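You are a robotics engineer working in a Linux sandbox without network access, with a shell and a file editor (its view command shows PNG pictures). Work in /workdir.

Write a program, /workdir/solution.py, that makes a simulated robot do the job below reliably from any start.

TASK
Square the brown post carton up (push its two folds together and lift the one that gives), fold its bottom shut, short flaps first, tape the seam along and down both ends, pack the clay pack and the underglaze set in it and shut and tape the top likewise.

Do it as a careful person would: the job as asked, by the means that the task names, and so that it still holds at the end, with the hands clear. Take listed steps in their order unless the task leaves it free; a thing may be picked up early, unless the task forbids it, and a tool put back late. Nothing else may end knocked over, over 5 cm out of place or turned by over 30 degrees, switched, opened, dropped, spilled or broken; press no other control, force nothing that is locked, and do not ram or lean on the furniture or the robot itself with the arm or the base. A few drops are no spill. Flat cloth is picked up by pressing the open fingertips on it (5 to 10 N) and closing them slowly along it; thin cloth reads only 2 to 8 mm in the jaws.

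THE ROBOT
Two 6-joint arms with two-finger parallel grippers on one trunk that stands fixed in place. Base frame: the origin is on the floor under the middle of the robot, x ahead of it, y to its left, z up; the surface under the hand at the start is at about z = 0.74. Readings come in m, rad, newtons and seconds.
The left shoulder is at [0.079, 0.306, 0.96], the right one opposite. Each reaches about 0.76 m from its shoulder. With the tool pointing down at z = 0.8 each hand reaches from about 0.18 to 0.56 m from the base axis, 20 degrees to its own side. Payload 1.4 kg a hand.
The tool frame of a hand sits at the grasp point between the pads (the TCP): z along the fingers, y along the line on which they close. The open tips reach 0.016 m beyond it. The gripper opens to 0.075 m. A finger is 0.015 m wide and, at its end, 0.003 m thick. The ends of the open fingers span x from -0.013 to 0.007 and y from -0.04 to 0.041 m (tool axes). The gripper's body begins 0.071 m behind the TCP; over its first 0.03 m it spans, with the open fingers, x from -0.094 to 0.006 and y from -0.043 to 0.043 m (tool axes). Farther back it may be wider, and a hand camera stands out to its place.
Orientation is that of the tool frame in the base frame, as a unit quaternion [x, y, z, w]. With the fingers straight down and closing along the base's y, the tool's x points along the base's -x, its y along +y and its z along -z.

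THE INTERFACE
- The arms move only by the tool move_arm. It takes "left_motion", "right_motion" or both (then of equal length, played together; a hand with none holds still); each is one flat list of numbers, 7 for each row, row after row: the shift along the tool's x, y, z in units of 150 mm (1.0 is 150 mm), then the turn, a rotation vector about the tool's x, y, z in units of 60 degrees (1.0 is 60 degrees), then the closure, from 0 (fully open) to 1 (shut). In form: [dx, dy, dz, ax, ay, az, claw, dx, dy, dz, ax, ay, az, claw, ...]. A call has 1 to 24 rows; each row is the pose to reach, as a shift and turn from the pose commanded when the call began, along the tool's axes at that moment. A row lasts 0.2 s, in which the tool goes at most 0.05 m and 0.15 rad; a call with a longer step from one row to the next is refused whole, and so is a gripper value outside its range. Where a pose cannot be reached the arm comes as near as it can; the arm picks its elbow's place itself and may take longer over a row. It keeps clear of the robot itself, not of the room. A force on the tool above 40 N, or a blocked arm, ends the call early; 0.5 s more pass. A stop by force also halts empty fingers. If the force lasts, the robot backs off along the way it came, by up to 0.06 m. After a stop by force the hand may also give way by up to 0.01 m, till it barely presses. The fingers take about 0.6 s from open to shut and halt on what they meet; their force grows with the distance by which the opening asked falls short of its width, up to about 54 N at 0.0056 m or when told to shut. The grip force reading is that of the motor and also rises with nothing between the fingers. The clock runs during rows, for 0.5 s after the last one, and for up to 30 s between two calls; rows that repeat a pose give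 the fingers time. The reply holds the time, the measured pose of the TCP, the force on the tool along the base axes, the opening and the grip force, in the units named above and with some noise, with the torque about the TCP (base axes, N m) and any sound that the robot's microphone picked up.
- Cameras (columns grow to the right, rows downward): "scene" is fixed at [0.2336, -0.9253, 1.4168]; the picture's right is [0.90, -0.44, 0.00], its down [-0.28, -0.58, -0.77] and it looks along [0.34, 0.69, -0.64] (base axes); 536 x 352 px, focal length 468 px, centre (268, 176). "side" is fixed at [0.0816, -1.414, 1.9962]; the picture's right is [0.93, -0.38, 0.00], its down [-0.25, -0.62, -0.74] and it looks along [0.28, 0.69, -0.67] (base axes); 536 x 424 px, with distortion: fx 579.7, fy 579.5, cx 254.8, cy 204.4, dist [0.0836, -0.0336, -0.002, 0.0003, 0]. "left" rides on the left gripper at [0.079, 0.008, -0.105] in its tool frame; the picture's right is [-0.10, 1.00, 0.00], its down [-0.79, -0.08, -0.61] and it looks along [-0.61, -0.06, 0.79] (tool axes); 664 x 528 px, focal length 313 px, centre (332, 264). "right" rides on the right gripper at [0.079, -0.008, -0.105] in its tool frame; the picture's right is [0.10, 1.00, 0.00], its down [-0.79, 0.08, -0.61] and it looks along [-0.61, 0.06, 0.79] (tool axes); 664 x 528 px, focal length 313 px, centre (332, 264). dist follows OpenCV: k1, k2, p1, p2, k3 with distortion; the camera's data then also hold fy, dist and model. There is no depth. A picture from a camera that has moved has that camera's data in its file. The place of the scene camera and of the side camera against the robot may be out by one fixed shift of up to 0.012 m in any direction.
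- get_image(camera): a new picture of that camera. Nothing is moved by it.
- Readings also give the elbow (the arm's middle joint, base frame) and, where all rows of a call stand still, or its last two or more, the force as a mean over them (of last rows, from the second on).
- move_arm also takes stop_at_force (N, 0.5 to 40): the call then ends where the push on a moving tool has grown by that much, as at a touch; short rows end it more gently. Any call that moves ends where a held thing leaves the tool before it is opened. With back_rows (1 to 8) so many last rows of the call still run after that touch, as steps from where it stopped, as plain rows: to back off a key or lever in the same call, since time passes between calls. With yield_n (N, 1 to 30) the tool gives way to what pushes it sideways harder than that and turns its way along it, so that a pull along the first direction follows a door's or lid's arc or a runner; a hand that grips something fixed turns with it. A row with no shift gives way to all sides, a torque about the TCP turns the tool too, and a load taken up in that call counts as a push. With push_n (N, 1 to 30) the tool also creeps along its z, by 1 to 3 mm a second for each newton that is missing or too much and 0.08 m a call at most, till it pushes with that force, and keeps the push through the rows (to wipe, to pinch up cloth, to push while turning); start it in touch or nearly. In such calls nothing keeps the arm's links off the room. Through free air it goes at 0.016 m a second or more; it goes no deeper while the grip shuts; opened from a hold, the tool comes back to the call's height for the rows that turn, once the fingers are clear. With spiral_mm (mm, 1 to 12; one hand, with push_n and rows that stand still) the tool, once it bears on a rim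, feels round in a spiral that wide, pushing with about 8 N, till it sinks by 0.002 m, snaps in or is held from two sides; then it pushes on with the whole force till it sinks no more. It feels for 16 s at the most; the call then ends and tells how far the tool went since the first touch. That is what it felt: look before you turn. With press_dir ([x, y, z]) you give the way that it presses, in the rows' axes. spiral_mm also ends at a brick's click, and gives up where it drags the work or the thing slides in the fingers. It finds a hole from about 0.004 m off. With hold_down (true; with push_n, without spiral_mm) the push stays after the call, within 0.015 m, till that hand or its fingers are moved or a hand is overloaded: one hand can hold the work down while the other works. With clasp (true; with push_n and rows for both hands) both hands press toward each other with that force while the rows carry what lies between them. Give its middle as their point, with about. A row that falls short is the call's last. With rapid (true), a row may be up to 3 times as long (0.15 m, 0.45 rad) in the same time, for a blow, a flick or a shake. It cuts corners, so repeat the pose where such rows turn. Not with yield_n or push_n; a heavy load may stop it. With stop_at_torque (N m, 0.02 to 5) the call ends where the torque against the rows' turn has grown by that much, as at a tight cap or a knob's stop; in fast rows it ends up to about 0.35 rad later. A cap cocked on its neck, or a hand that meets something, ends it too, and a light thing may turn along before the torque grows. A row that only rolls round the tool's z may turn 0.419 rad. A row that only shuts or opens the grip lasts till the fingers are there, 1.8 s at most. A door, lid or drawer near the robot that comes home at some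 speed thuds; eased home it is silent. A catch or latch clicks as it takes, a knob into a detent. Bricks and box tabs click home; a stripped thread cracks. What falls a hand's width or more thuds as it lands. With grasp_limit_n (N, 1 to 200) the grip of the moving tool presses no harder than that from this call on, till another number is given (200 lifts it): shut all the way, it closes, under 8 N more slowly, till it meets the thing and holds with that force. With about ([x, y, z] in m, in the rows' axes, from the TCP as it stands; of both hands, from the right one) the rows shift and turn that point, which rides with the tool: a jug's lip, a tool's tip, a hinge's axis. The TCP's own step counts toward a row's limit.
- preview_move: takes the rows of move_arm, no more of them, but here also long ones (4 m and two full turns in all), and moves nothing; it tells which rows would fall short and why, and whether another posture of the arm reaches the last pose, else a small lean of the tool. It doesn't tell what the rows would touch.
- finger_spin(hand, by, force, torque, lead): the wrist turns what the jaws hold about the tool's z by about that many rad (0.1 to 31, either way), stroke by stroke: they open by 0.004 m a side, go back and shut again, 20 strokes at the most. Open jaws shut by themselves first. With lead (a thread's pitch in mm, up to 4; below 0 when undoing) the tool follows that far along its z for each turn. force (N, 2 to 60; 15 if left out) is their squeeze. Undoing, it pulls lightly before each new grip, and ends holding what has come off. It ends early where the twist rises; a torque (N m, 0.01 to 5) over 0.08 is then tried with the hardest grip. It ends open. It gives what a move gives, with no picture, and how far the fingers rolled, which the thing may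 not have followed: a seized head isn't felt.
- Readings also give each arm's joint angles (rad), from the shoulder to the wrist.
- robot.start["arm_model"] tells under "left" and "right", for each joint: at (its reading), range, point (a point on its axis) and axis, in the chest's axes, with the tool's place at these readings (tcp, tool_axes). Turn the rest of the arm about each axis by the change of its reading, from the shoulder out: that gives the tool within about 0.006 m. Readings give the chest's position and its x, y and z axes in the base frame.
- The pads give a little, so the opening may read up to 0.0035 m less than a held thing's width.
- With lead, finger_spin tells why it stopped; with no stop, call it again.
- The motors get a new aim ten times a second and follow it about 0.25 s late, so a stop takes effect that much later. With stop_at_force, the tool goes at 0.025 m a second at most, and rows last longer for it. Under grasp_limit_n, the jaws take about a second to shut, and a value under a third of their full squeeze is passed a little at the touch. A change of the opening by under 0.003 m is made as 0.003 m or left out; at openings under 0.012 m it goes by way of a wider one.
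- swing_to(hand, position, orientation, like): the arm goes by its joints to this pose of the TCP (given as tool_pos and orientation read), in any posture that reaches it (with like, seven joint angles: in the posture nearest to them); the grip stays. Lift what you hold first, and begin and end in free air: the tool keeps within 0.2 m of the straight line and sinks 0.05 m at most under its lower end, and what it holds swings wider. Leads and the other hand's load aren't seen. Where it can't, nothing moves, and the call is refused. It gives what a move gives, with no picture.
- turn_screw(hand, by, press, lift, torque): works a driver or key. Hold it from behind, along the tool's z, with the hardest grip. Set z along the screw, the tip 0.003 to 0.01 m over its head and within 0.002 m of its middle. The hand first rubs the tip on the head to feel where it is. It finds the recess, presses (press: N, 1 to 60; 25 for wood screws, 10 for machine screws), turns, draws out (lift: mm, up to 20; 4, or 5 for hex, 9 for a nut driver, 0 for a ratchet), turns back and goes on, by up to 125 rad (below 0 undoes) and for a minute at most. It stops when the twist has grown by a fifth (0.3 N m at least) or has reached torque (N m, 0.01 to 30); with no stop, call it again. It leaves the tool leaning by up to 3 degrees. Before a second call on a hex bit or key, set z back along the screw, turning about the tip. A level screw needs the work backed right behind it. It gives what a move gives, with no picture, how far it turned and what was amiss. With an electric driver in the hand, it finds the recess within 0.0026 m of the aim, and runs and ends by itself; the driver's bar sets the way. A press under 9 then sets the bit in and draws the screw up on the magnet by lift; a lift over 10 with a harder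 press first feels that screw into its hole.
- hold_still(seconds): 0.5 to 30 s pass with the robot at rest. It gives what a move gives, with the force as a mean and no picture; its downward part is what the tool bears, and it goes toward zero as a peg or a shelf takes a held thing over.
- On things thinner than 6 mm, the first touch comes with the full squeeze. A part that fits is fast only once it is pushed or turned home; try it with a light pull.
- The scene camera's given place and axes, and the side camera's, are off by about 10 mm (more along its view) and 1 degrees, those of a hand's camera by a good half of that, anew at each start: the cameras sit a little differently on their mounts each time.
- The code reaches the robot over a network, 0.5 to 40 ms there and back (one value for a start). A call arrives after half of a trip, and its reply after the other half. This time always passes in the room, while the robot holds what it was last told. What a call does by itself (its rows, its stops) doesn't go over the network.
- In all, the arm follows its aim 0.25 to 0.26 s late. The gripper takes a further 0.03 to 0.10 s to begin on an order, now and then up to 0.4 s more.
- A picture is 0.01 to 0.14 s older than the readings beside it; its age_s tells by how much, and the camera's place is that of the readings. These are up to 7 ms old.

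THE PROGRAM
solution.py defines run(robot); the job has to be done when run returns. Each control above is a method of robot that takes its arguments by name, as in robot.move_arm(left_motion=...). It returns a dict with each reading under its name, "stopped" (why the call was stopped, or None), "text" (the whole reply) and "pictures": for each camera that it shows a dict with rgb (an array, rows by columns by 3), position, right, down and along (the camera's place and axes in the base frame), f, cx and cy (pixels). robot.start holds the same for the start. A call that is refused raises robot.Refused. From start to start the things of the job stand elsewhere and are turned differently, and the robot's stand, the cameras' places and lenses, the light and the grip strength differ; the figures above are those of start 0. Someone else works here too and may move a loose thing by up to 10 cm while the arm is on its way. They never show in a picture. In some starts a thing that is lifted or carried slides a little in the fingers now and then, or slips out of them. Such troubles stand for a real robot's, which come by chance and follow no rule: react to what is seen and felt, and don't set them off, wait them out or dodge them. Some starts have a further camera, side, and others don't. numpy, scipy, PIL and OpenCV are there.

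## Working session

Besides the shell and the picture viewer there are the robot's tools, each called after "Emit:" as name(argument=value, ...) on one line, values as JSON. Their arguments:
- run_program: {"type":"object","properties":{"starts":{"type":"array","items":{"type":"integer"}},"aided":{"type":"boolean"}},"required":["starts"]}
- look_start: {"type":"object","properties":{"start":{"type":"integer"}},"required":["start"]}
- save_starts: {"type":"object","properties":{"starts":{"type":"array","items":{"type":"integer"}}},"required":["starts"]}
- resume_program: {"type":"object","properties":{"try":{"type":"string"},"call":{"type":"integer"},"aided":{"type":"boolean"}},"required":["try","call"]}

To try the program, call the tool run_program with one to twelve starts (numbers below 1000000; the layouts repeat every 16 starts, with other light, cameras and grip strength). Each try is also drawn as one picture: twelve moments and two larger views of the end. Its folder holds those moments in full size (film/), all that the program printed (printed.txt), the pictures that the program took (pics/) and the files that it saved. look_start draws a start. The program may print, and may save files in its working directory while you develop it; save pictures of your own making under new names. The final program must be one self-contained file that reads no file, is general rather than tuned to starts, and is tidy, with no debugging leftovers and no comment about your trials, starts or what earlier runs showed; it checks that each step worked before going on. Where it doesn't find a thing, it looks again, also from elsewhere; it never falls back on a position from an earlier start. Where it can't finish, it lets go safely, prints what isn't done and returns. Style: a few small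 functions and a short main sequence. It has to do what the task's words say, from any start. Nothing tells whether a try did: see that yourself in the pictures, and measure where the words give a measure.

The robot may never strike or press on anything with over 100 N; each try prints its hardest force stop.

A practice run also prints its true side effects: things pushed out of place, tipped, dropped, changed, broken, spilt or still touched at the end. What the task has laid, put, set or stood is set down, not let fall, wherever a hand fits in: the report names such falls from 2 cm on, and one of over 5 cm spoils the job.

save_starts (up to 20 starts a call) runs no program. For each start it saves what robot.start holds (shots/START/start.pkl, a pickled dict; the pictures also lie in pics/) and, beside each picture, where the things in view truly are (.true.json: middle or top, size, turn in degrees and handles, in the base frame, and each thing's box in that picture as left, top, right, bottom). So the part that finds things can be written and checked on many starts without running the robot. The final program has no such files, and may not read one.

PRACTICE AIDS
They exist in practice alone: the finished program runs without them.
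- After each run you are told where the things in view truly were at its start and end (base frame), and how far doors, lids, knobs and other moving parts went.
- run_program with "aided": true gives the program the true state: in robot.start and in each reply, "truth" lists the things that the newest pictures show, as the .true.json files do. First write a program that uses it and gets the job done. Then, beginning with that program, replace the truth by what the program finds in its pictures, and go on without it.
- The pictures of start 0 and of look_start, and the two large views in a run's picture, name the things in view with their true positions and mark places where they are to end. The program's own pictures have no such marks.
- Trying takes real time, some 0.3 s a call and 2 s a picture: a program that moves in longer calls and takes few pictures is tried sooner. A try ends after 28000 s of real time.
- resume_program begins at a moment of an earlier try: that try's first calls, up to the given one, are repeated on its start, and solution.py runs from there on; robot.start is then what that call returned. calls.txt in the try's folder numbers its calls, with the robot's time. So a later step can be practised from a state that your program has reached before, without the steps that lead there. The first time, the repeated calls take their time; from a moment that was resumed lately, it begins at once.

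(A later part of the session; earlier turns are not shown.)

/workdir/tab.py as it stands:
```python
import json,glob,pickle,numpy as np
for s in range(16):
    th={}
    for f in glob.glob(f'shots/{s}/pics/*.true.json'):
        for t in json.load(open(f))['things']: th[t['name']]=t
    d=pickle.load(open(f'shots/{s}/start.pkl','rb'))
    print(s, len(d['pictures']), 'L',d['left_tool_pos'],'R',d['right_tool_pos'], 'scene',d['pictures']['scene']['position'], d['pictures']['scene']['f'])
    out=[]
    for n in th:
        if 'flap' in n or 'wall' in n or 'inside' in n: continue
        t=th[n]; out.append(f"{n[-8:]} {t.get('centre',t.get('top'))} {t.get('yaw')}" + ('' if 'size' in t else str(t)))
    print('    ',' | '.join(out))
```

```bash
cd /workdir; ls; ls dev; cat dev/base.py
```

```text
dev
pics
runs
shots
solution.py
start0
tab.py
v
base.py
dbg.py
e1.py
e2.py
e3.py
e4.py
e5.py
e6.py
ident.py
mk.py
mk.sh
mon.py
vg.py
import numpy as np, cv2
from scipy.spatial.transform import Rotation as Rot
np.set_printoptions(precision=4, suppress=True, linewidth=200)
X, Y, Z = np.eye(3)
rad = np.radians
def unit(v):
    v = np.asarray(v, float); return v / np.linalg.norm(v)
def rot(v): return cv2.Rodrigues(np.asarray(v, float))[0]
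def rotvec(R): return Rot.from_matrix(R).as_rotvec()
def pose(p, R):
    T = np.eye(4); T[:3, :3] = R; T[:3, 3] = p; return T
def aim(z, x):
    z = unit(z); x = np.asarray(x, float); x = unit(x - z * (x @ z))
    return np.column_stack([x, np.cross(z, x), z])
def blend(A, B, s):
    return pose(A[:3, 3] + s * (B[:3, 3] - A[:3, 3]), A[:3, :3] @ rot(s * rotvec(A[:3, :3].T @ B[:3, :3])))
def moved(T, d): return pose(T[:3, 3] + d, T[:3, :3])
LO = np.array([-2.583, -1.536, 0.035, -1.536, 0.035, -2.059]); HI = np.array([3.019, 2.059, 3.054, 1.536, 3.107, 2.059])
def ik(hand, T):
    """joint angles, and least margin to a joint's end (negative: out of reach)"""
    sg = 1 if hand == 'right' else -1
    x, z = T[:3, 0], T[:3, 2]
    w = T[:3, 3] - 0.1663 * z - 0.044 * x - [0.06, -0.3 * sg, 0.96]
    a = np.arctan2(w[1], w[0]); r = np.array([np.cos(a), np.sin(a), 0]); n = np.cross(Z, r)
    side = np.arcsin(np.clip(z @ n, -1, 1)); pitch = np.arctan2(-z[2], z @ r)
    d = np.cos(pitch) * r - np.sin(pitch) * Z
    w4 = w - 0.074 * d - 0.02 * r
    D = np.linalg.norm(w4); l1, l2 = 0.264, 0.2523
    c = (D * D - l1 * l1 - l2 * l2) / (2 * l1 * l2)
    e = np.arccos(np.clip(c, -1, 1))
    q2 = np.arctan2(w4 @ r, w4[2]) - np.arctan2(l2 * np.sin(e), l1 + l2 * np.cos(e))
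    q3 = e + 0.2402
    q4 = pitch - (q2 + q3 - np.pi / 2)
    x0 = np.cross(n, d)
    roll = np.arctan2(np.cross(x0, x) @ z, x0 @ x)
    q = np.array([sg * a, q2, q3, q4, np.pi / 2 - sg * side, sg * roll])
    return q, min((q - LO).min(), (HI - q).min(), (l1 + l2 - D) * 10)

class Arm:
    def __init__(s, robot, hand):
        s.robot, s.hand, s.load = robot, hand, None
        s.read(robot.start); s.cmd = s.T.copy(); s.claw = 0.0 if s.width > 0.07 else 1.0
    def read(s, r):
        h = s.hand
        s.T = pose(r[h + '_tool_pos'], Rot.from_quat(r[h + '_orientation']).as_matrix())
        s.F = np.array(r[h + '_contact_force']); s.width = r[h + '_width']; s.q = np.array(r[h + '_joint angles'])[[0, 1, 3, 4, 5, 6]]
        s.M = np.array(r[h + '_ft_torque']); s.grip = r[h + '_gripper_force']
    def row(s, T, claw):
        R = s.cmd[:3, :3]
        return [*(R.T @ (T[:3, 3] - s.cmd[:3, 3]) / 0.15), *(rotvec(R.T @ T[:3, :3]) / (np.pi / 3)), claw]

def line(A, B, step=0.04, turn=0.14):
    n = max(1, int(np.ceil(max(np.linalg.norm(B[:3, 3] - A[:3, 3]) / step, np.linalg.norm(rotvec(A[:3, :3].T @ B[:3, :3])) / turn))))
    return [blend(A, B, (i + 1) / n) for i in range(n)]
def path(A, Ts, **k):
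    out = []
    for B in Ts:
        out += line(A, B, **k); A = B
    return out

class Bot:
    def __init__(s, robot):
        s.robot = robot; s.L = Arm(robot, 'left'); s.R = Arm(robot, 'right'); s.last = robot.start
    def take(s, r):
        s.L.read(r); s.R.read(r); s.last = r; return r
    def play(s, L=None, R=None, **kw):
        plans = [(a, list(p)) for a, p in ((s.L, L), (s.R, R)) if p]
        n = max(len(p) for a, p in plans)
        for a, p in plans: p += [p[-1]] * (n - len(p))
        for i in range(0, n, 24):
            args = {a.hand + '_motion': [float(v) for T in p[i:i + 24] for v in a.row(T, a.claw)] for a, p in plans}
            r = s.take(s.robot.move_arm(**args, **kw))
            for a, p in plans: a.cmd = p[i:i + 24][-1].copy()
            if r['stopped']:
                print('STOPPED', r['text'].split('\n')[-1])
                for a, p in plans: a.cmd = a.T.copy()
                break
        return r
    def go(s, a, *Ts, step=0.04, turn=0.14, **kw):
        return s.play(**{'L' if a is s.L else 'R': path(a.cmd, Ts, step=step, turn=turn)}, **kw)
    def look(s, cam):
        r = s.robot.get_image(camera=cam)
        return r['pictures'][cam]
def err(a):
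    return 'dp', (a.T[:3, 3] - a.cmd[:3, 3]) * 1000, 'dr', np.degrees(rotvec(a.T[:3, :3] @ a.cmd[:3, :3].T)), 'F', a.F

def fk(hand, q):
    """tool pose and the Jacobian at the TCP"""
    sg = 1 if hand == 'right' else -1
    a, side, roll = sg * q[0], sg * (np.pi / 2 - q[4]), sg * q[5]
    r = np.array([np.cos(a), np.sin(a), 0]); n = np.cross(Z, r)
    up = lambda t: np.sin(t) * r + np.cos(t) * Z
    p1 = np.array([0.06, -0.3 * sg, 0.96]); p2 = p1 + 0.02 * r; p3 = p2 + 0.264 * up(q[1])
    p4 = p3 + 0.2523 * up(q[1] + q[2] - 0.2402); d = up(q[1] + q[2] + q[3]); w = p4 + 0.074 * d
    z = np.cos(side) * d + np.sin(side) * n; x0 = np.cross(n, d)
    x = np.cos(roll) * x0 + np.sin(roll) * np.cross(z, x0)
    p = w + 0.1663 * z + 0.044 * x
    A = np.array([sg * Z, n, n, n, sg * x0, sg * z]); P = np.array([p1, p2, p3, p4, w, w])
    return pose(p, np.column_stack([x, np.cross(z, x), z])), np.vstack([np.cross(A, p - P).T, A.T])
KP = np.array([80, 80, 80, 10, 10, 10.])
def loaded(a, T, F, at=0.016):
    q = ik(a.hand, T)[0]; J = fk(a.hand, q)[1]
    W = np.r_[F, np.cross(at * T[:3, 2], F)]
    return fk(a.hand, q + J.T @ W / KP)[0]

FR = np.array([0.0035, 0.0105, 0.0075, 0.0045, 0.0055, 0.0045])
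def plan(a, Ts, F=None, step=0.04, turn=0.12, at=0.016):
    """rows that bring the tool along Ts in spite of friction, pushing with F at the end"""
    des = path(a.T, Ts, step=step, turn=turn)
    q0 = ik(a.hand, a.T)[0]; off0 = ik(a.hand, a.cmd)[0] - q0
    out, prev, drag = [], q0, np.zeros(6)
    for i, T in enumerate(des):
        q = ik(a.hand, T)[0]; J = fk(a.hand, q)[1]
        drag = np.clip(drag + 4 * (q - prev), -FR, FR); prev = q
        off = drag.copy()
        if F is not None: off += J.T @ np.r_[F, np.cross(at * T[:3, 2], F)] / KP
        if a.load is not None:
            m, c = a.load; off += J.T @ np.r_[m * 9.81 * Z, np.cross(T[:3, :3] @ c, m * 9.81 * Z)] / KP
        out.append(fk(a.hand, q + off)[0])
    return path(a.cmd, out, step=0.049, turn=0.148)
def glide(b, a, *Ts, **k):
    return b.play(**{'L' if a is b.L else 'R': plan(a, Ts, **k)})
def settle(b, a, T, n=3, tol=0.001, **k):
    glide(b, a, T, **k)
    for _ in range(n):
        if np.linalg.norm(T[:3, 3] - a.T[:3, 3]) < tol: break
        q, qd, qc = (ik(a.hand, P)[0] for P in (a.T, T, a.cmd))
        e = qd - q; base = ik(a.hand, plan(a, [T])[-1])[0]
        on = np.where(e * (qc - q) > 0, np.where(np.abs(qc + e - qd) > np.abs(base - qd), qc + 0.8 * e, base), base)
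        b.go(a, fk(a.hand, on)[0])
def touch(b, a, d, most=0.05, step=0.004, lag=0.005):
    """feed along d until the tool lags behind; returns the travel of the tool"""
    T0 = a.T.copy()
    for s in np.arange(step, most, step):
        glide(b, a, moved(T0, s * d))
        went = (a.T[:3, 3] - T0[:3, 3]) @ d
        if s - went > lag: return went
    return None
```

```bash
cd /workdir; cat dev/dbg.py; cat dev/mk.py; cat dev/mon.py; cat dev/e3.py; cat dev/e5.py; ls runs
```

```text
import pickle, base64
class Proxy:
    def __init__(s, robot, n): s._r, s.n, s.start, s.Refused = robot, n, robot.start, robot.Refused
    def __getattr__(s, k):
        f = getattr(s._r, k)
        def g(*a, **kw):
            s.n += 1
            return f(*a, **kw)
        return g
def begin(robot):
    if RESUME is None: 
        b = Bot(Proxy(robot, 0)); b.S = {}; return b
    d = pickle.loads(base64.b64decode(RESUME))
    p = Proxy(robot, d['n']); p.start = d['last']; b = Bot(p); b.S = d['S']
    for a in (b.L, b.R): a.cmd, a.claw = d[a.hand]
    return b
def ck(b, name):
    last = {k: v for k, v in b.last.items() if k != 'pictures'}
    pickle.dump(dict(n=b.robot.n, last=last, S=b.S, left=(b.L.cmd, b.L.claw), right=(b.R.cmd, b.R.claw)), open(f'ck_{name}.pkl', 'wb'))
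    print('CK', name, b.robot.n)
def truth(b, cams=('side',)):
    out = {}
    for c in cams:
        r = b.robot.get_image(camera=c)
        for t in r['truth']: out[t['name'].replace('brown post carton ', '')] = t
    return out
def tr(r): return {t['name'].replace('brown post carton ', ''): t for t in r.get('truth', [])}
def show(t, tag=''):
    s = str(tag) + ' '
    for n, v in sorted(t.items(), key=lambda k: k[0].split()[::-1]):
        if 'now' in v and ('flap' in n or n == 'left wall'): s += ''.join(w[0] for w in n.split())[:2] + '=%.0f ' % v['now']
    for n in ('brown post carton', 'red tape gun'):
        if n in t: v = t[n]; s += f"| {n[-3:]} {v['centre']} y{v['yaw']:.0f} t{v['tilt']} "
    print(s)
def st(b, tag=''):
    print(tag, 'L', b.L.T[:3, 3].round(3), b.L.F, 'R', b.R.T[:3, 3].round(3), b.R.F, *[l for l in b.last['text'].split('\n') if 'sound' in l or 'heard' in l])
def tip(p, z, x, back=0.016):
    R = aim(z, x); return pose(np.asarray(p) - back * R[:, 2], R)
def chk(a, *Ts):
    for T in Ts:
        q, m = ik(a.hand, T)
        if m < 0.05: print('LOW MARGIN', a.hand, T[:3, 3], q.round(2), round(m, 2))
LOG = []
_play = Bot.play
def _logplay(s, L=None, R=None, **k):
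    for a, p in ((s.L, L), (s.R, R)):
        if p:
            m = [ik(a.hand, T)[1] for T in p]
            if min(m) < 0.02: chk(a, p[int(np.argmin(m))])
    r = _play(s, L=L, R=R, **k)
    LOG.append({a.hand: dict(cmd=a.cmd.copy(), T=a.T.copy(), q=a.q.copy(), F=a.F.copy(), M=a.M.copy(), w=a.width, claw=a.claw, n=s.robot.n) for a in (s.L, s.R)})
    pickle.dump(LOG, open('log.pkl', 'wb'))
    return r
Bot.play = _logplay
#!/usr/bin/env python3
"""mk.py exp.py [run ck]"""
import sys, glob, base64, pickle, os
os.chdir('/workdir/dev')
res = 'None'
if len(sys.argv) > 2:
    d = sorted(glob.glob('/workdir/runs/%s*' % ('' if sys.argv[2] == 'last' else sys.argv[2])))[-1]
    raw = open(f'{d}/ck_{sys.argv[3]}.pkl', 'rb').read()
    res = repr(base64.b64encode(raw).decode()); print('resume', os.path.basename(d), pickle.loads(raw)['n'])
src = open('base.py').read() + f'\nRESUME = {res}\n' + open('dbg.py').read() + open(sys.argv[1]).read()
compile(src, 'solution.py', 'exec')
open('../solution.py', 'w').write(src)
#!/usr/bin/env python3
"""mon.py run_dir|last pattern[,pattern] [cols] [scale] : montage to v/a.png"""
import sys, glob, cv2, numpy as np, os
d = sys.argv[1]
if d == 'last': d = sorted(glob.glob('/workdir/runs/*'))[-1]
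elif not os.path.isdir(d): d = sorted(glob.glob('/workdir/runs/%s*' % d))[-1]
fs = []
for p in sys.argv[2].split(','):
    sl = slice(None)
    if '@' in p:
        p, s = p.split('@'); sl = slice(*[int(x) if x else None for x in s.split(':')])
    fs += sorted(glob.glob(f'{d}/{p}.png') or glob.glob(f'{d}/pics/*{p}.png'))[sl]
cols = int(sys.argv[3]) if len(sys.argv) > 3 else 3
sc = float(sys.argv[4]) if len(sys.argv) > 4 else 1
crop = [int(x) for x in sys.argv[5].split(',')] if len(sys.argv) > 5 else None
ims = []
for f in fs:
    im = cv2.imread(f)
    if crop: im = im[crop[1]:crop[3], crop[0]:crop[2]]
    im = cv2.resize(im, None, fx=sc, fy=sc, interpolation=cv2.INTER_AREA if sc < 1 else cv2.INTER_CUBIC)
    cv2.putText(im, os.path.basename(f)[:-4], (3, 14), 0, 0.5, (0, 255, 255), 1); ims.append(im)
h = max(i.shape[0] for i in ims); w = max(i.shape[1] for i in ims)
cols = min(cols, len(ims))
out = np.zeros((h * ((len(ims) + cols - 1) // cols), w * cols, 3), np.uint8)
for k, i in enumerate(ims): out[k // cols * h:k // cols * h + i.shape[0], k % cols * w:k % cols * w + i.shape[1]] = i
cv2.imwrite('/workdir/v/a.png', out); print(d, len(ims), out.shape)
def run(robot):
    b = begin(robot); R, L = b.R, b.L
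    t = tr(robot.start)['brown post carton']
    c = np.array(t['centre'][:2] + [0.74]); yaw = rad(t['yaw']); u = np.array([np.cos(yaw), np.sin(yaw), 0]); v = np.cross(Z, u)
    L.claw = R.claw = 1.0
    zl = unit(0.66 * v + 0.1 * u - 0.75 * Z); zr = unit(0.3 * v - 0.55 * u - 0.75 * Z)
    pl = c + 0.02 * u - 0.138 * v; pr = c + 0.275 * u - 0.03 * v
    Tl = lambda p: tip(p, zl, -u); Tr = lambda p: tip(p, zr, -v)
    b.play(L=plan(L, [Tl(pl + 0.15 * Z), Tl(pl + 0.025 * Z)]), R=plan(R, [Tr(pr + 0.15 * Z), Tr(pr + 0.025 * Z)])); st(b, 'above'); print(L.q)
    touch(b, L, -Z); zl0 = L.T[2, 3]
    touch(b, R, -Z); st(b, 'touch'); zr0 = R.T[2, 3]
    T = Tl(pl); T[2, 3] = zl0 + 0.0045
    for s in np.arange(0, 0.021, 0.005):
        G = moved(T, s * v); settle(b, L, G, 3)
    b.look('left'); show(truth(b, ['scene']))
    glide(b, L, moved(G, -0.003 * Z), F=-9 * Z); st(b, 'pin'); b.look('left'); print('height', L.T[2, 3] - zl0)
    T = Tr(pr); T[2, 3] = zr0 + 0.001; settle(b, R, T, 2)
    glide(b, R, moved(T, -0.03 * u), step=0.005); st(b, 'in')
    ck(b, 'a')
    def arc(th):
        t = rad(th)
        return Tr(c + 0.11 * u - 0.03 * v + 0.15 * (np.cos(t) * u + np.sin(t) * Z) + 0.003 * Z + (-0.014 * u - 0.012 * Z) * np.cos(t) - 0.025 * Z * np.sin(t))
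    for ths in ((10, 15), (20, 30), (40, 50, 60), (70, 80, 90)):
        glide(b, R, *[arc(t) for t in ths], step=0.008); st(b, ths[-1]); show(truth(b, ['scene']))
    b.look('left')
    b.S.update(c=c, u=u, v=v, zl0=zl0, zr0=zr0)
    ck(b, 'b')
    glide(b, R, *[arc(t) for t in (80, 70, 60, 50, 40)], step=0.01); show(truth(b, ['scene']), 'released')
    b.take(b.robot.hold_still(seconds=10)); show(truth(b, ['scene']), '10 s')
    glide(b, R, *[arc(t) for t in range(50, 121, 10)], step=0.01); st(b); show(truth(b, ['scene']), 'over')
    glide(b, R, *[arc(t) for t in range(110, 49, -10)], step=0.01); show(truth(b, ['scene']), 'released')
    b.take(b.robot.hold_still(seconds=10)); show(truth(b, ['scene', 'side']), '10 s')
    ck(b, 'c')
def run(robot):
    b = begin(robot); R, L = b.R, b.L
    c = np.array([0.505, -0.054, 0.74]); yaw = rad(-88); u = np.array([np.cos(yaw), np.sin(yaw), 0]); v = np.cross(Z, u)
    zr = unit(0.3 * v - 0.55 * u - 0.75 * Z)
    Tr = lambda p: tip(p, zr, -v)
    def arc(th, r=0.125):
        t = rad(th)
        return Tr(c + 0.11 * u - 0.02 * v + r * (np.cos(t) * u + np.sin(t) * Z) + 0.003 * Z + 0.005 * (np.sin(t) * u - np.cos(t) * Z))
    for top, wait in ((115, 20), (140, 0.5), (140, 20), (160, 0.5)):
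        if top == 160:
            glide(b, R, *[arc(t) for t in range(70, 141, 10)], step=0.015)
            glide(b, L, moved(L.T, 0.01 * Z), moved(L.T, 0.06 * Z - 0.08 * v))
            glide(b, R, *[arc(t) for t in range(145, 166, 5)], step=0.015); st(b)
        else: glide(b, R, *[arc(t) for t in range(70, top + 1, 5)], step=0.015); st(b)
        b.take(b.robot.hold_still(seconds=wait)); show(truth(b, ['scene']), 'over %s %s' % (top, wait))
        glide(b, R, *[arc(t) for t in range(top, 44, -10)], step=0.02); show(truth(b, ['scene']), 'released')
    ck(b, 'd')
002_start0
003_start4
004_start4
005_start1
006_start4
007_start3
007_start4
008_start4
009_start4
010_start4
011_start13
012_start4
013_start4
```

View /workdir/start0/pics/000_scene.png

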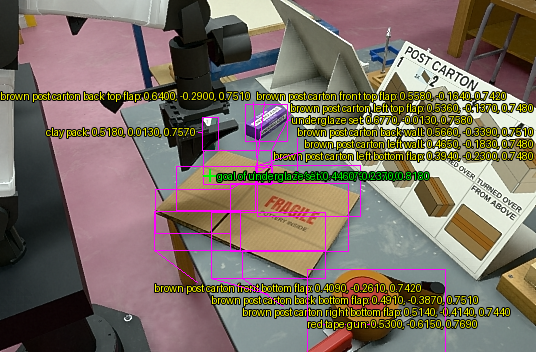

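```bash
cd /workdir; ls runs/013_start4 runs/013_start4/pics; python3 - <<'E'
import json,glob
f=sorted(glob.glob('shots/4/**/*.true.json',recursive=True)); print(f)
d=json.load(open(f[0]))
for t in (d if isinstance(d,list) else d.get('things',d)): print(t)
E
python3 tab.py | head -60
```

```text
runs/013_start4:
calls.txt
ck_d.pkl
film
film.png
log.pkl
pics
printed.txt
solution.py

runs/013_start4/pics:
073_side.json
073_side.png
077_scene.json
077_scene.png
079_scene.json
079_scene.png
082_scene.json
082_scene.png
084_scene.json
084_scene.png
088_scene.json
088_scene.png
090_scene.json
090_scene.png
096_scene.json
096_scene.png
099_scene.json
099_scene.png
['shots/4/pics/000_left.true.json', 'shots/4/pics/000_right.true.json', 'shots/4/pics/000_scene.true.json', 'shots/4/pics/000_side.true.json']
{'name': 'brown post carton', 'centre': [0.503, -0.067, 0.742], 'size': [0.22, 0.101, 0.004], 'yaw': -91.0, 'tilt': 0, 'foot_top_z': [0.74, 0.743], 'box': [97, 216, 252, 283]}
{'name': 'clay pack', 'centre': [0.441, 0.291, 0.757], 'size': [0.1, 0.052, 0.034], 'yaw': -136.0, 'tilt': 0, 'foot_top_z': [0.74, 0.774], 'box': [402, 137, 510, 242]}
{'name': 'brown post carton inside', 'top': [0.459, -0.066, 0.818], 'size': [0.208, 0.138], 'yaw': -91.0}
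{'name': 'underglaze set', 'centre': [0.432, 0.163, 0.758], 'size': [0.12, 0.045, 0.036], 'yaw': 16.0, 'tilt': 0, 'foot_top_z': [0.74, 0.776], 'box': [286, 128, 371, 255]}
{'name': 'red tape gun', 'centre': [0.511, -0.511, 0.769], 'size': [0.307, 0.125, 0.058], 'yaw': 27.0, 'tilt': 0, 'foot_top_z': [0.74, 0.798], 'handles': [[0.436, -0.57, 0.769]]}
{'name': 'brown post carton left bottom flap', 'centre': [0.419, -0.03, 0.748], 'handles': [[0.389, -0.053, 0.749]], 'moves': 'turns', 'axis': [-0.02, -1.0, 0.03], 'pivot': [0.458, -0.031, 0.748], 'now': 0.0, 'shut_open': [90.0, 0.0], 'box': [63, 156, 229, 232]}
{'name': 'brown post carton front bottom flap', 'centre': [0.415, -0.065, 0.742], 'handles': [[0.386, -0.029, 0.742]], 'moves': 'turns', 'axis': [0.02, 1.0, 0.0], 'pivot': [0.453, -0.066, 0.742], 'now': 0.0, 'shut_open': [90.0, 0.0], 'box': [0, 151, 228, 226]}
{'name': 'brown post carton left wall', 'centre': [0.504, -0.032, 0.748], 'moves': 'turns', 'axis': [-1.0, 0.02, 0.0], 'pivot': [0.503, -0.107, 0.749], 'now': 2.0, 'shut_open': [90.0, 0.0], 'box': [102, 221, 251, 291]}
{'name': 'brown post carton right bottom flap', 'centre': [0.414, -0.25, 0.744], 'handles': [[0.385, -0.226, 0.744]], 'moves': 'turns', 'axis': [0.02, 1.0, -0.03], 'pivot': [0.453, -0.251, 0.744], 'now': -0.0, 'shut_open': [90.0, 0.0]}
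{'name': 'brown post carton back bottom flap', 'centre': [0.411, -0.215, 0.751], 'handles': [[0.381, -0.25, 0.751]], 'moves': 'turns', 'axis': [-0.02, -1.0, 0.0], 'pivot': [0.45, -0.216, 0.751], 'now': 0.0, 'shut_open': [90.0, 0.0], 'box': [0, 165, 97, 236]}
{'name': 'brown post carton right wall', 'centre': [0.499, -0.252, 0.744], 'moves': 'turns', 'axis': [-1.0, 0.02, 0.0], 'pivot': [0.501, -0.177, 0.743], 'now': 2.0, 'shut_open': [90.0, 0.0]}
{'name': 'brown post carton left top flap', 'centre': [0.589, -0.034, 0.748], 'handles': [[0.619, -0.035, 0.748]], 'moves': 'turns', 'axis': [0.02, 1.0, -0.03], 'pivot': [0.551, -0.033, 0.748], 'now': 0.0, 'shut_open': [90.0, 0.0], 'box': [141, 282, 260, 320]}
{'name': 'brown post carton back wall', 'centre': [0.5, -0.217, 0.751], 'moves': 'turns', 'axis': [-1.0, 0.02, 0.0], 'pivot': [0.498, -0.327, 0.749], 'now': 178.0, 'shut_open': [90.0, 0.0], 'box': [0, 228, 142, 300]}
{'name': 'brown post carton front top flap', 'centre': [0.592, -0.069, 0.742], 'handles': [[0.622, -0.07, 0.742]], 'moves': 'turns', 'axis': [-0.02, -1.0, 0.0], 'pivot': [0.554, -0.068, 0.742], 'now': 0.0, 'shut_open': [90.0, 0.0], 'box': [140, 283, 261, 319]}
{'name': 'cloths class drawer', 'centre': [0.434, -0.892, 1.005], 'handles': [[0.326, -0.892, 1.004]], 'moves': 'slides', 'axis': [-1.0, 0.0, 0.0], 'now': 0.0, 'shut_open': [0.0, 0.176]}
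{'name': 'kidneys class drawer', 'centre': [0.434, -0.892, 0.897], 'handles': [[0.326, -0.892, 0.896]], 'moves': 'slides', 'axis': [-1.0, 0.0, 0.0], 'now': 0.0, 'shut_open': [0.0, 0.176]}
0 4 L [0.2997, 0.3994, 0.9518] R [0.3707, -0.2929, 0.9522] scene [ 0.2336 -0.9253  1.4168] 467.5
     t carton [0.484, -0.213, 0.742] -57.0 | lay pack [0.518, 0.013, 0.757] 63.0 | laze set [0.677, -0.013, 0.758] 25.0 | tape gun [0.53, -0.615, 0.769] 9.0
1 4 L [0.3276, 0.5279, 0.954] R [0.2626, -0.4604, 0.9709] scene [0.655  0.8081 1.5211] 483.6
     t carton [0.477, -0.072, 0.742] -81.0 | lay pack [0.678, 0.081, 0.757] 160.0 | laze set [0.514, 0.229, 0.758] -112.0 | tape gun [0.557, -0.564, 0.769] 15.0
2 4 L [0.2987, 0.4074, 0.9502] R [0.3504, -0.2879, 0.9761] scene [0.1947 0.442  1.7018] 453.0
     t carton [0.49, -0.216, 0.742] -79.0 | lay pack [0.457, -0.005, 0.757] 34.0 | laze set [0.485, 0.131, 0.758] -155.0 | tape gun [0.461, -0.655, 0.769] 31.0
3 4 L [0.3547, 0.4821, 0.9532] R [0.358, -0.2531, 0.9538] scene [-0.5141  0.895   2.0848] 483.6
     t carton [0.525, -0.16, 0.742] -90.0 | lay pack [0.399, 0.032, 0.757] 96.0 | laze set [0.585, 0.172, 0.758] 21.0 | tape gun [0.554, -0.581, 0.769] 10.0
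4 4 L [0.3577, 0.1664, 0.952] R [0.3411, -0.5053, 0.9544] scene [ 0.9979 -0.3655  1.5565] 325.3
     t carton [0.503, -0.067, 0.742] -91.0 | lay pack [0.441, 0.291, 0.757] -136.0 | laze set [0.432, 0.163, 0.758] 16.0 | tape gun [0.511, -0.511, 0.769] 27.0 | s drawer [0.434, -0.892, 1.005] None{'name': 'cloths class drawer', 'centre': [0.434, -0.892, 1.005], 'handles': [[0.326, -0.892, 1.004]], 'moves': 'slides', 'axis': [-1.0, 0.0, 0.0], 'now': 0.0, 'shut_open': [0.0, 0.176]} | s drawer [0.434, -0.892, 0.897] None{'name': 'kidneys class drawer', 'centre': [0.434, -0.892, 0.897], 'handles': [[0.326, -0.892, 0.896]], 'moves': 'slides', 'axis': [-1.0, 0.0, 0.0], 'now': 0.0, 'shut_open': [0.0, 0.176]}
5 4 L [0.2771, 0.4474, 0.9494] R [0.2904, -0.1644, 1.0164] scene [ 0.2645 -0.7955  1.4504] 483.2
     t carton [0.422, -0.138, 0.742] -101.0 | lay pack [0.401, 0.082, 0.757] 168.0 | laze set [0.43, 0.246, 0.758] 173.0
6 4 L [0.3234, 0.5273, 0.9535] R [0.2654, -0.4614, 0.9855] scene [ 0.4135 -0.7703  1.4541] 389.0
     t carton [0.502, -0.086, 0.742] -76.0 | lay pack [0.5, 0.28, 0.757] -119.0 | laze set [0.577, 0.129, 0.758] 162.0 | tape gun [0.508, -0.452, 0.769] 18.0
7 4 L [0.2773, 0.4428, 1.0081] R [0.3342, -0.2098, 0.952] scene [0.1559 0.5651 1.6514] 348.9
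     t carton [0.432, -0.096, 0.742] -58.0 | lay pack [0.42, 0.115, 0.757] 57.0 | laze set [0.615, 0.062, 0.758] 113.0 | tape gun [0.508, -0.523, 0.769] 10.0
8 4 L [0.3682, 0.4597, 0.9519] R [0.327, -0.2206, 0.9522] scene [-0.2301  0.554   1.9211] 483.6
     lay pack [0.524, 0.088, 0.757] -119.0 | laze set [0.494, -0.014, 0.758] 177.0
9 4 L [0.2953, 0.4136, 0.9732] R [0.3304, -0.2144, 0.9792] scene [0.0475 0.4321 1.6611] 340.2
     t carton [0.483, -0.185, 0.742] -93.0 | lay pack [0.453, 0.053, 0.757] -46.0 | laze set [0.576, 0.015, 0.758] 119.0
10 4 L [0.2605, 0.4698, 0.9511] R [0.2657, -0.4572, 1.0087] scene [ 0.2423 -0.5688  1.6449] 483.6
     t carton [0.43, -0.066, 0.742] -70.0 | lay pack [0.43, 0.115, 0.757] 165.0 | laze set [0.553, 0.243, 0.758] 86.0 | tape gun [0.498, -0.466, 0.769] 10.0
11 4 L [0.3057, 0.39, 0.9496] R [0.3429, -0.3168, 0.9521] scene [ 0.3324 -0.9356  1.4436] 483.6
     t carton [0.517, -0.246, 0.742] -94.0 | lay pack [0.418, -0.023, 0.757] -97.0 | laze set [0.531, 0.0, 0.758] -34.0 | tape gun [0.511, -0.646, 0.769] 28.0
12 4 L [0.3133, 0.544, 0.9533] R [0.3406, -0.5064, 0.9529] scene [ 0.3436 -0.6     1.6551] 483.6
     t carton [0.533, -0.058, 0.742] -105.0 | lay pack [0.56, 0.15, 0.757] -116.0 | laze set [0.531, 0.261, 0.758] -173.0 | tape gun [0.496, -0.396, 0.769] 7.0 | s drawer [0.434, -0.892, 1.005] None{'name': 'cloths class drawer', 'centre': [0.434, -0.892, 1.005], 'handles': [[0.326, -0.892, 1.004]], 'moves': 'slides', 'axis': [-1.0, 0.0, 0.0], 'now': 0.0, 'shut_open': [0.0, 0.176]} | s drawer [0.434, -0.892, 0.897] None{'name': 'kidneys class drawer', 'centre': [0.434, -0.892, 0.897], 'handles': [[0.326, -0.892, 0.896]], 'moves': 'slides', 'axis': [-1.0, 0.0, 0.0], 'now': 0.0, 'shut_open': [0.0, 0.176]} | s drawer [0.434, -0.892, 0.789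] None{'name': 'fine brushes class drawer', 'centre': [0.434, -0.892, 0.789], 'handles': [[0.326, -0.892, 0.788]], 'moves': 'slides', 'axis': [-1.0, 0.0, 0.0], 'now': 0.0, 'shut_open': [0.0, 0.176]}
13 4 L [0.2971, 0.1511, 0.9978] R [0.257, -0.0883, 1.0093] scene [ 0.3813 -0.8678  1.4359] 444.1
     t carton [0.395, -0.012, 0.742] -85.0 | lay pack [0.42, 0.187, 0.757] 137.0 | laze set [0.554, 0.132, 0.758] -10.0
14 4 L [0.2841, 0.4304, 1.0084] R [0.3356, -0.2055, 0.9521] scene [ 0.1438 -0.9477  1.8451] 483.6
     t carton [0.525, -0.16, 0.742] -90.0 | lay pack [0.425, 0.108, 0.757] -178.0 | laze set [0.613, 0.065, 0.758] -118.0
15 4 L [0.2651, 0.4565, 0.9989] R [0.2585, -0.4687, 0.9921] scene [0.1582 0.4668 1.7099] 446.4
     t carton [0.506, -0.104, 0.742] -93.0 | lay pack [0.538, 0.24, 0.757] 9.0 | laze set [0.505, 0.097, 0.758] 74.0 | tape gun [0.553, -0.535, 0.769] 3.0
```

```bash
cd /workdir; ls runs/013_start4/film; cat runs/013_start4/printed.txt | tail -20; python3 dev/mon.py 013 073_side,099_scene 2 1.6
```

```text
00_0s.png
01_10s.png
02_21s.png
03_32s.png
04_43s.png
05_63s.png
06_102s.png
07_111s.png
08_139s.png
09_144s.png
10_152s.png
11_158s.png
 L [ 0.372 -0.077  0.752] [-0.2  1.7 10.7] R [ 0.484 -0.129  0.87 ] [ 0.8 -0.8  1.3]
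over 115 20 bb=0 fb=-0 lb=-0 rb=-0 bt=0 ft=0 lt=0 rt=-0 lw=112 | ton [0.505, -0.054, 0.742] y-88 t0 
released bb=0 fb=-0 lb=-0 rb=-0 bt=0 ft=0 lt=0 rt=-0 lw=61 | ton [0.505, -0.054, 0.742] y-88 t0 | gun [0.511, -0.511, 0.769] y27 t0 
 L [ 0.372 -0.077  0.752] [-1.8  1.1 10. ] R [ 0.484 -0.086  0.845] [ 0.2 -2.3  3.4]
over 140 0.5 bb=0 fb=-0 lb=-0 rb=-0 bt=0 ft=0 lt=0 rt=-0 lw=135 | ton [0.505, -0.053, 0.742] y-88 t0 
released bb=0 fb=-0 lb=-0 rb=-0 bt=0 ft=0 lt=0 rt=-0 lw=82 | ton [0.505, -0.053, 0.742] y-88 t0 | gun [0.511, -0.511, 0.769] y27 t0 
 L [ 0.373 -0.077  0.752] [-1.1  1.2 10.5] R [ 0.482 -0.086  0.845] [ 0.3 -2.3  3.9]
over 140 20 bb=0 fb=-0 lb=-0 rb=-0 bt=0 ft=0 lt=-0 rt=-0 lw=135 | ton [0.505, -0.053, 0.742] y-88 t0 
released bb=0 fb=-0 lb=-0 rb=-0 bt=0 ft=0 lt=-0 rt=-0 lw=92 | ton [0.505, -0.053, 0.742] y-88 t0 | gun [0.511, -0.511, 0.769] y27 t0 
 L [ 0.292 -0.079  0.809] [ 1.4 -2.  -1.1] R [ 0.499 -0.045  0.84 ] [-3.9 -4.9 12.2]
over 160 0.5 bb=0 fb=0 lb=2 rb=-0 bt=0 ft=0 lt=-0 rt=-0 lw=135 | ton [0.524, -0.009, 0.742] y-88 t0 
released bb=0 fb=0 lb=1 rb=-0 bt=0 ft=0 rt=-0 lw=92 | ton [0.521, -0.009, 0.742] y-89 t0 | gun [0.511, -0.511, 0.769] y27 t0 
CK d 84
/workdir/runs/013_start4 2 (678, 1716, 3)
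```

View /workdir/v/a.png

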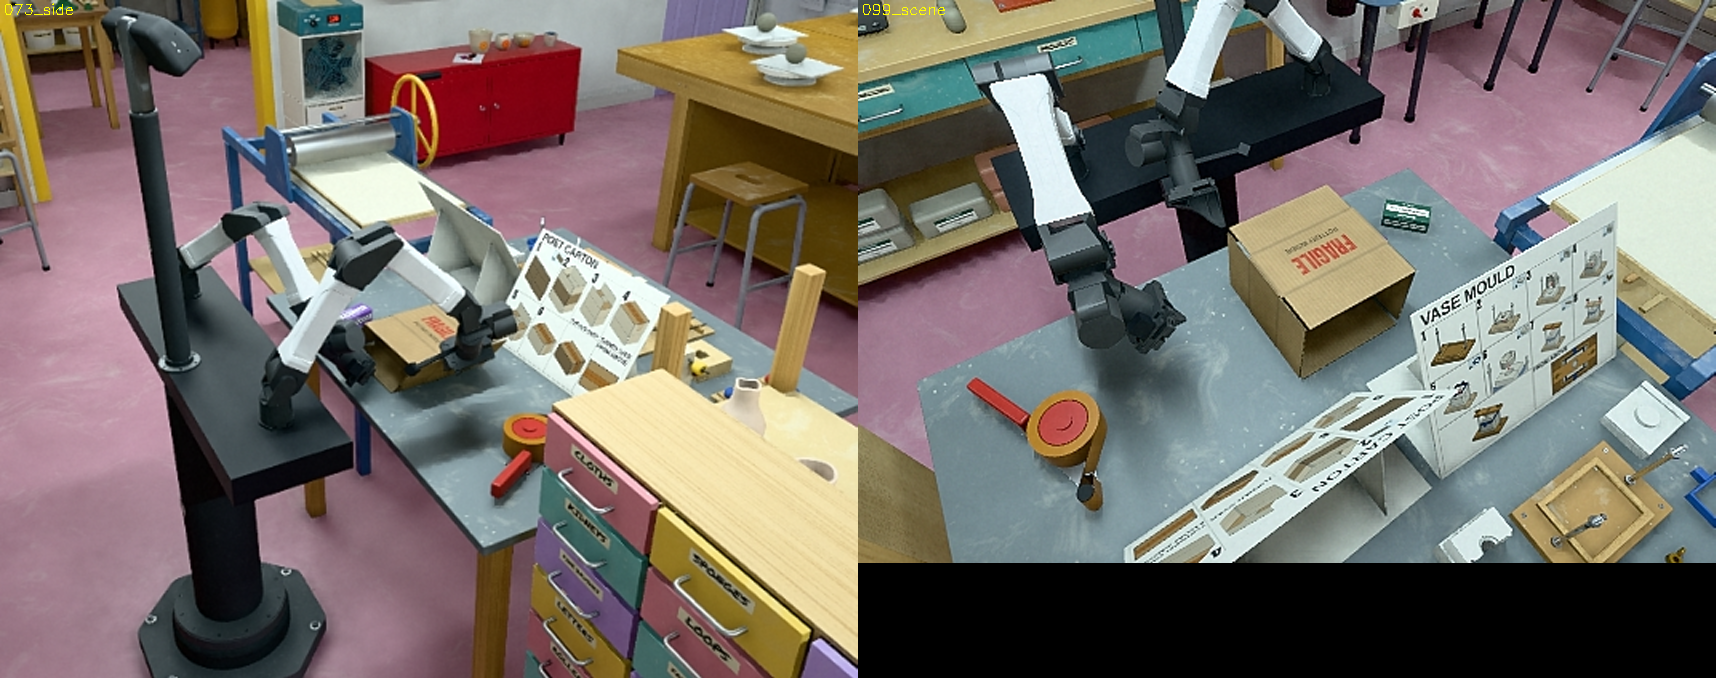

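```bash
cd /workdir; ls runs/002_start0/pics runs/003_start4/pics; ls v; cat dev/e1.py | head -40
```

```text
runs/002_start0/pics:
000_left.json
000_left.png
000_right.json
000_right.png
000_scene.json
000_scene.png
000_side.json
000_side.png
002_right.json
002_right.png
004_right.json
004_right.png
007_right.json
007_right.png
009_right.json
009_right.png
011_right.json
011_right.png
014_right.json
014_right.png

runs/003_start4/pics:
000_left.json
000_left.png
000_right.json
000_right.png
000_scene.json
000_scene.png
000_side.json
000_side.png
002_left.json
002_left.png
003_right.json
003_right.png
010_left.json
010_left.png
011_right.json
011_right.png
012_scene.json
012_scene.png
014_left.json
014_left.png
015_right.json
015_right.png
016_scene.json
016_scene.png
018_scene.json
018_scene.png
021_scene.json
021_scene.png
025_scene.json
025_scene.png
029_scene.json
029_scene.png
030_left.json
030_left.png
031_right.json
031_right.png
033_scene.json
033_scene.png
036_scene.json
036_scene.png
037_side.json
037_side.png
a.png
b.png
right0.png
scene0.png
scenes0.png
scenes1.png
side0.png

def view_pose(eye, at, up_hint, off=20):
    al = unit(np.array(at) - eye)
    Rc = aim(al, up_hint)
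    a = rad(37.6 - off)
    Rt = Rc @ aim([-np.sin(a), 0, np.cos(a)], [1, 0, 0]).T
    return pose(np.array(eye) - Rt @ [0.079, 0, -0.105], Rt)
VIEWS = [([0.42, -0.52, 0.98], [0.53, -0.61, 0.76], [-1, 0, 0], 25), ([0.48, -0.47, 0.94], [0.64, -0.58, 0.76], [0, 0, -1], 20), ([0.45, -0.68, 0.95], [0.64, -0.58, 0.76], [0, 0, -1], 20),([0.54, -0.36, 0.90], [0.64, -0.58, 0.77], [0, 0, -1], 20), ([0.45, -0.35, 1.02], [0.85, -0.35, 0.87], [0, 0, -1], 15)]
def run(robot):
    print([m for m in dir(robot) if not m.startswith('_')])
    b = Bot(robot); R, L = b.R, b.L
    down = aim(-Z, -X)
    r = b.go(R, pose([0.40, -0.55, 0.95], down)); print(r['text'], list(r), list(r['pictures'])); print(*err(R))
    r = robot.get_image(camera='right'); print(r['text'], list(r))
    for eye, at, up, off in VIEWS:
        T = view_pose(np.array(eye), at, up, off)
        r = b.go(R, T); print(*err(R), R.q)
        b.look('right')
```

```bash
cd /workdir; python3 dev/mon.py 002 004_right,007_right,009_right,014_right 2 1.3
```

```text
/workdir/runs/002_start0 4 (1372, 1726, 3)
```

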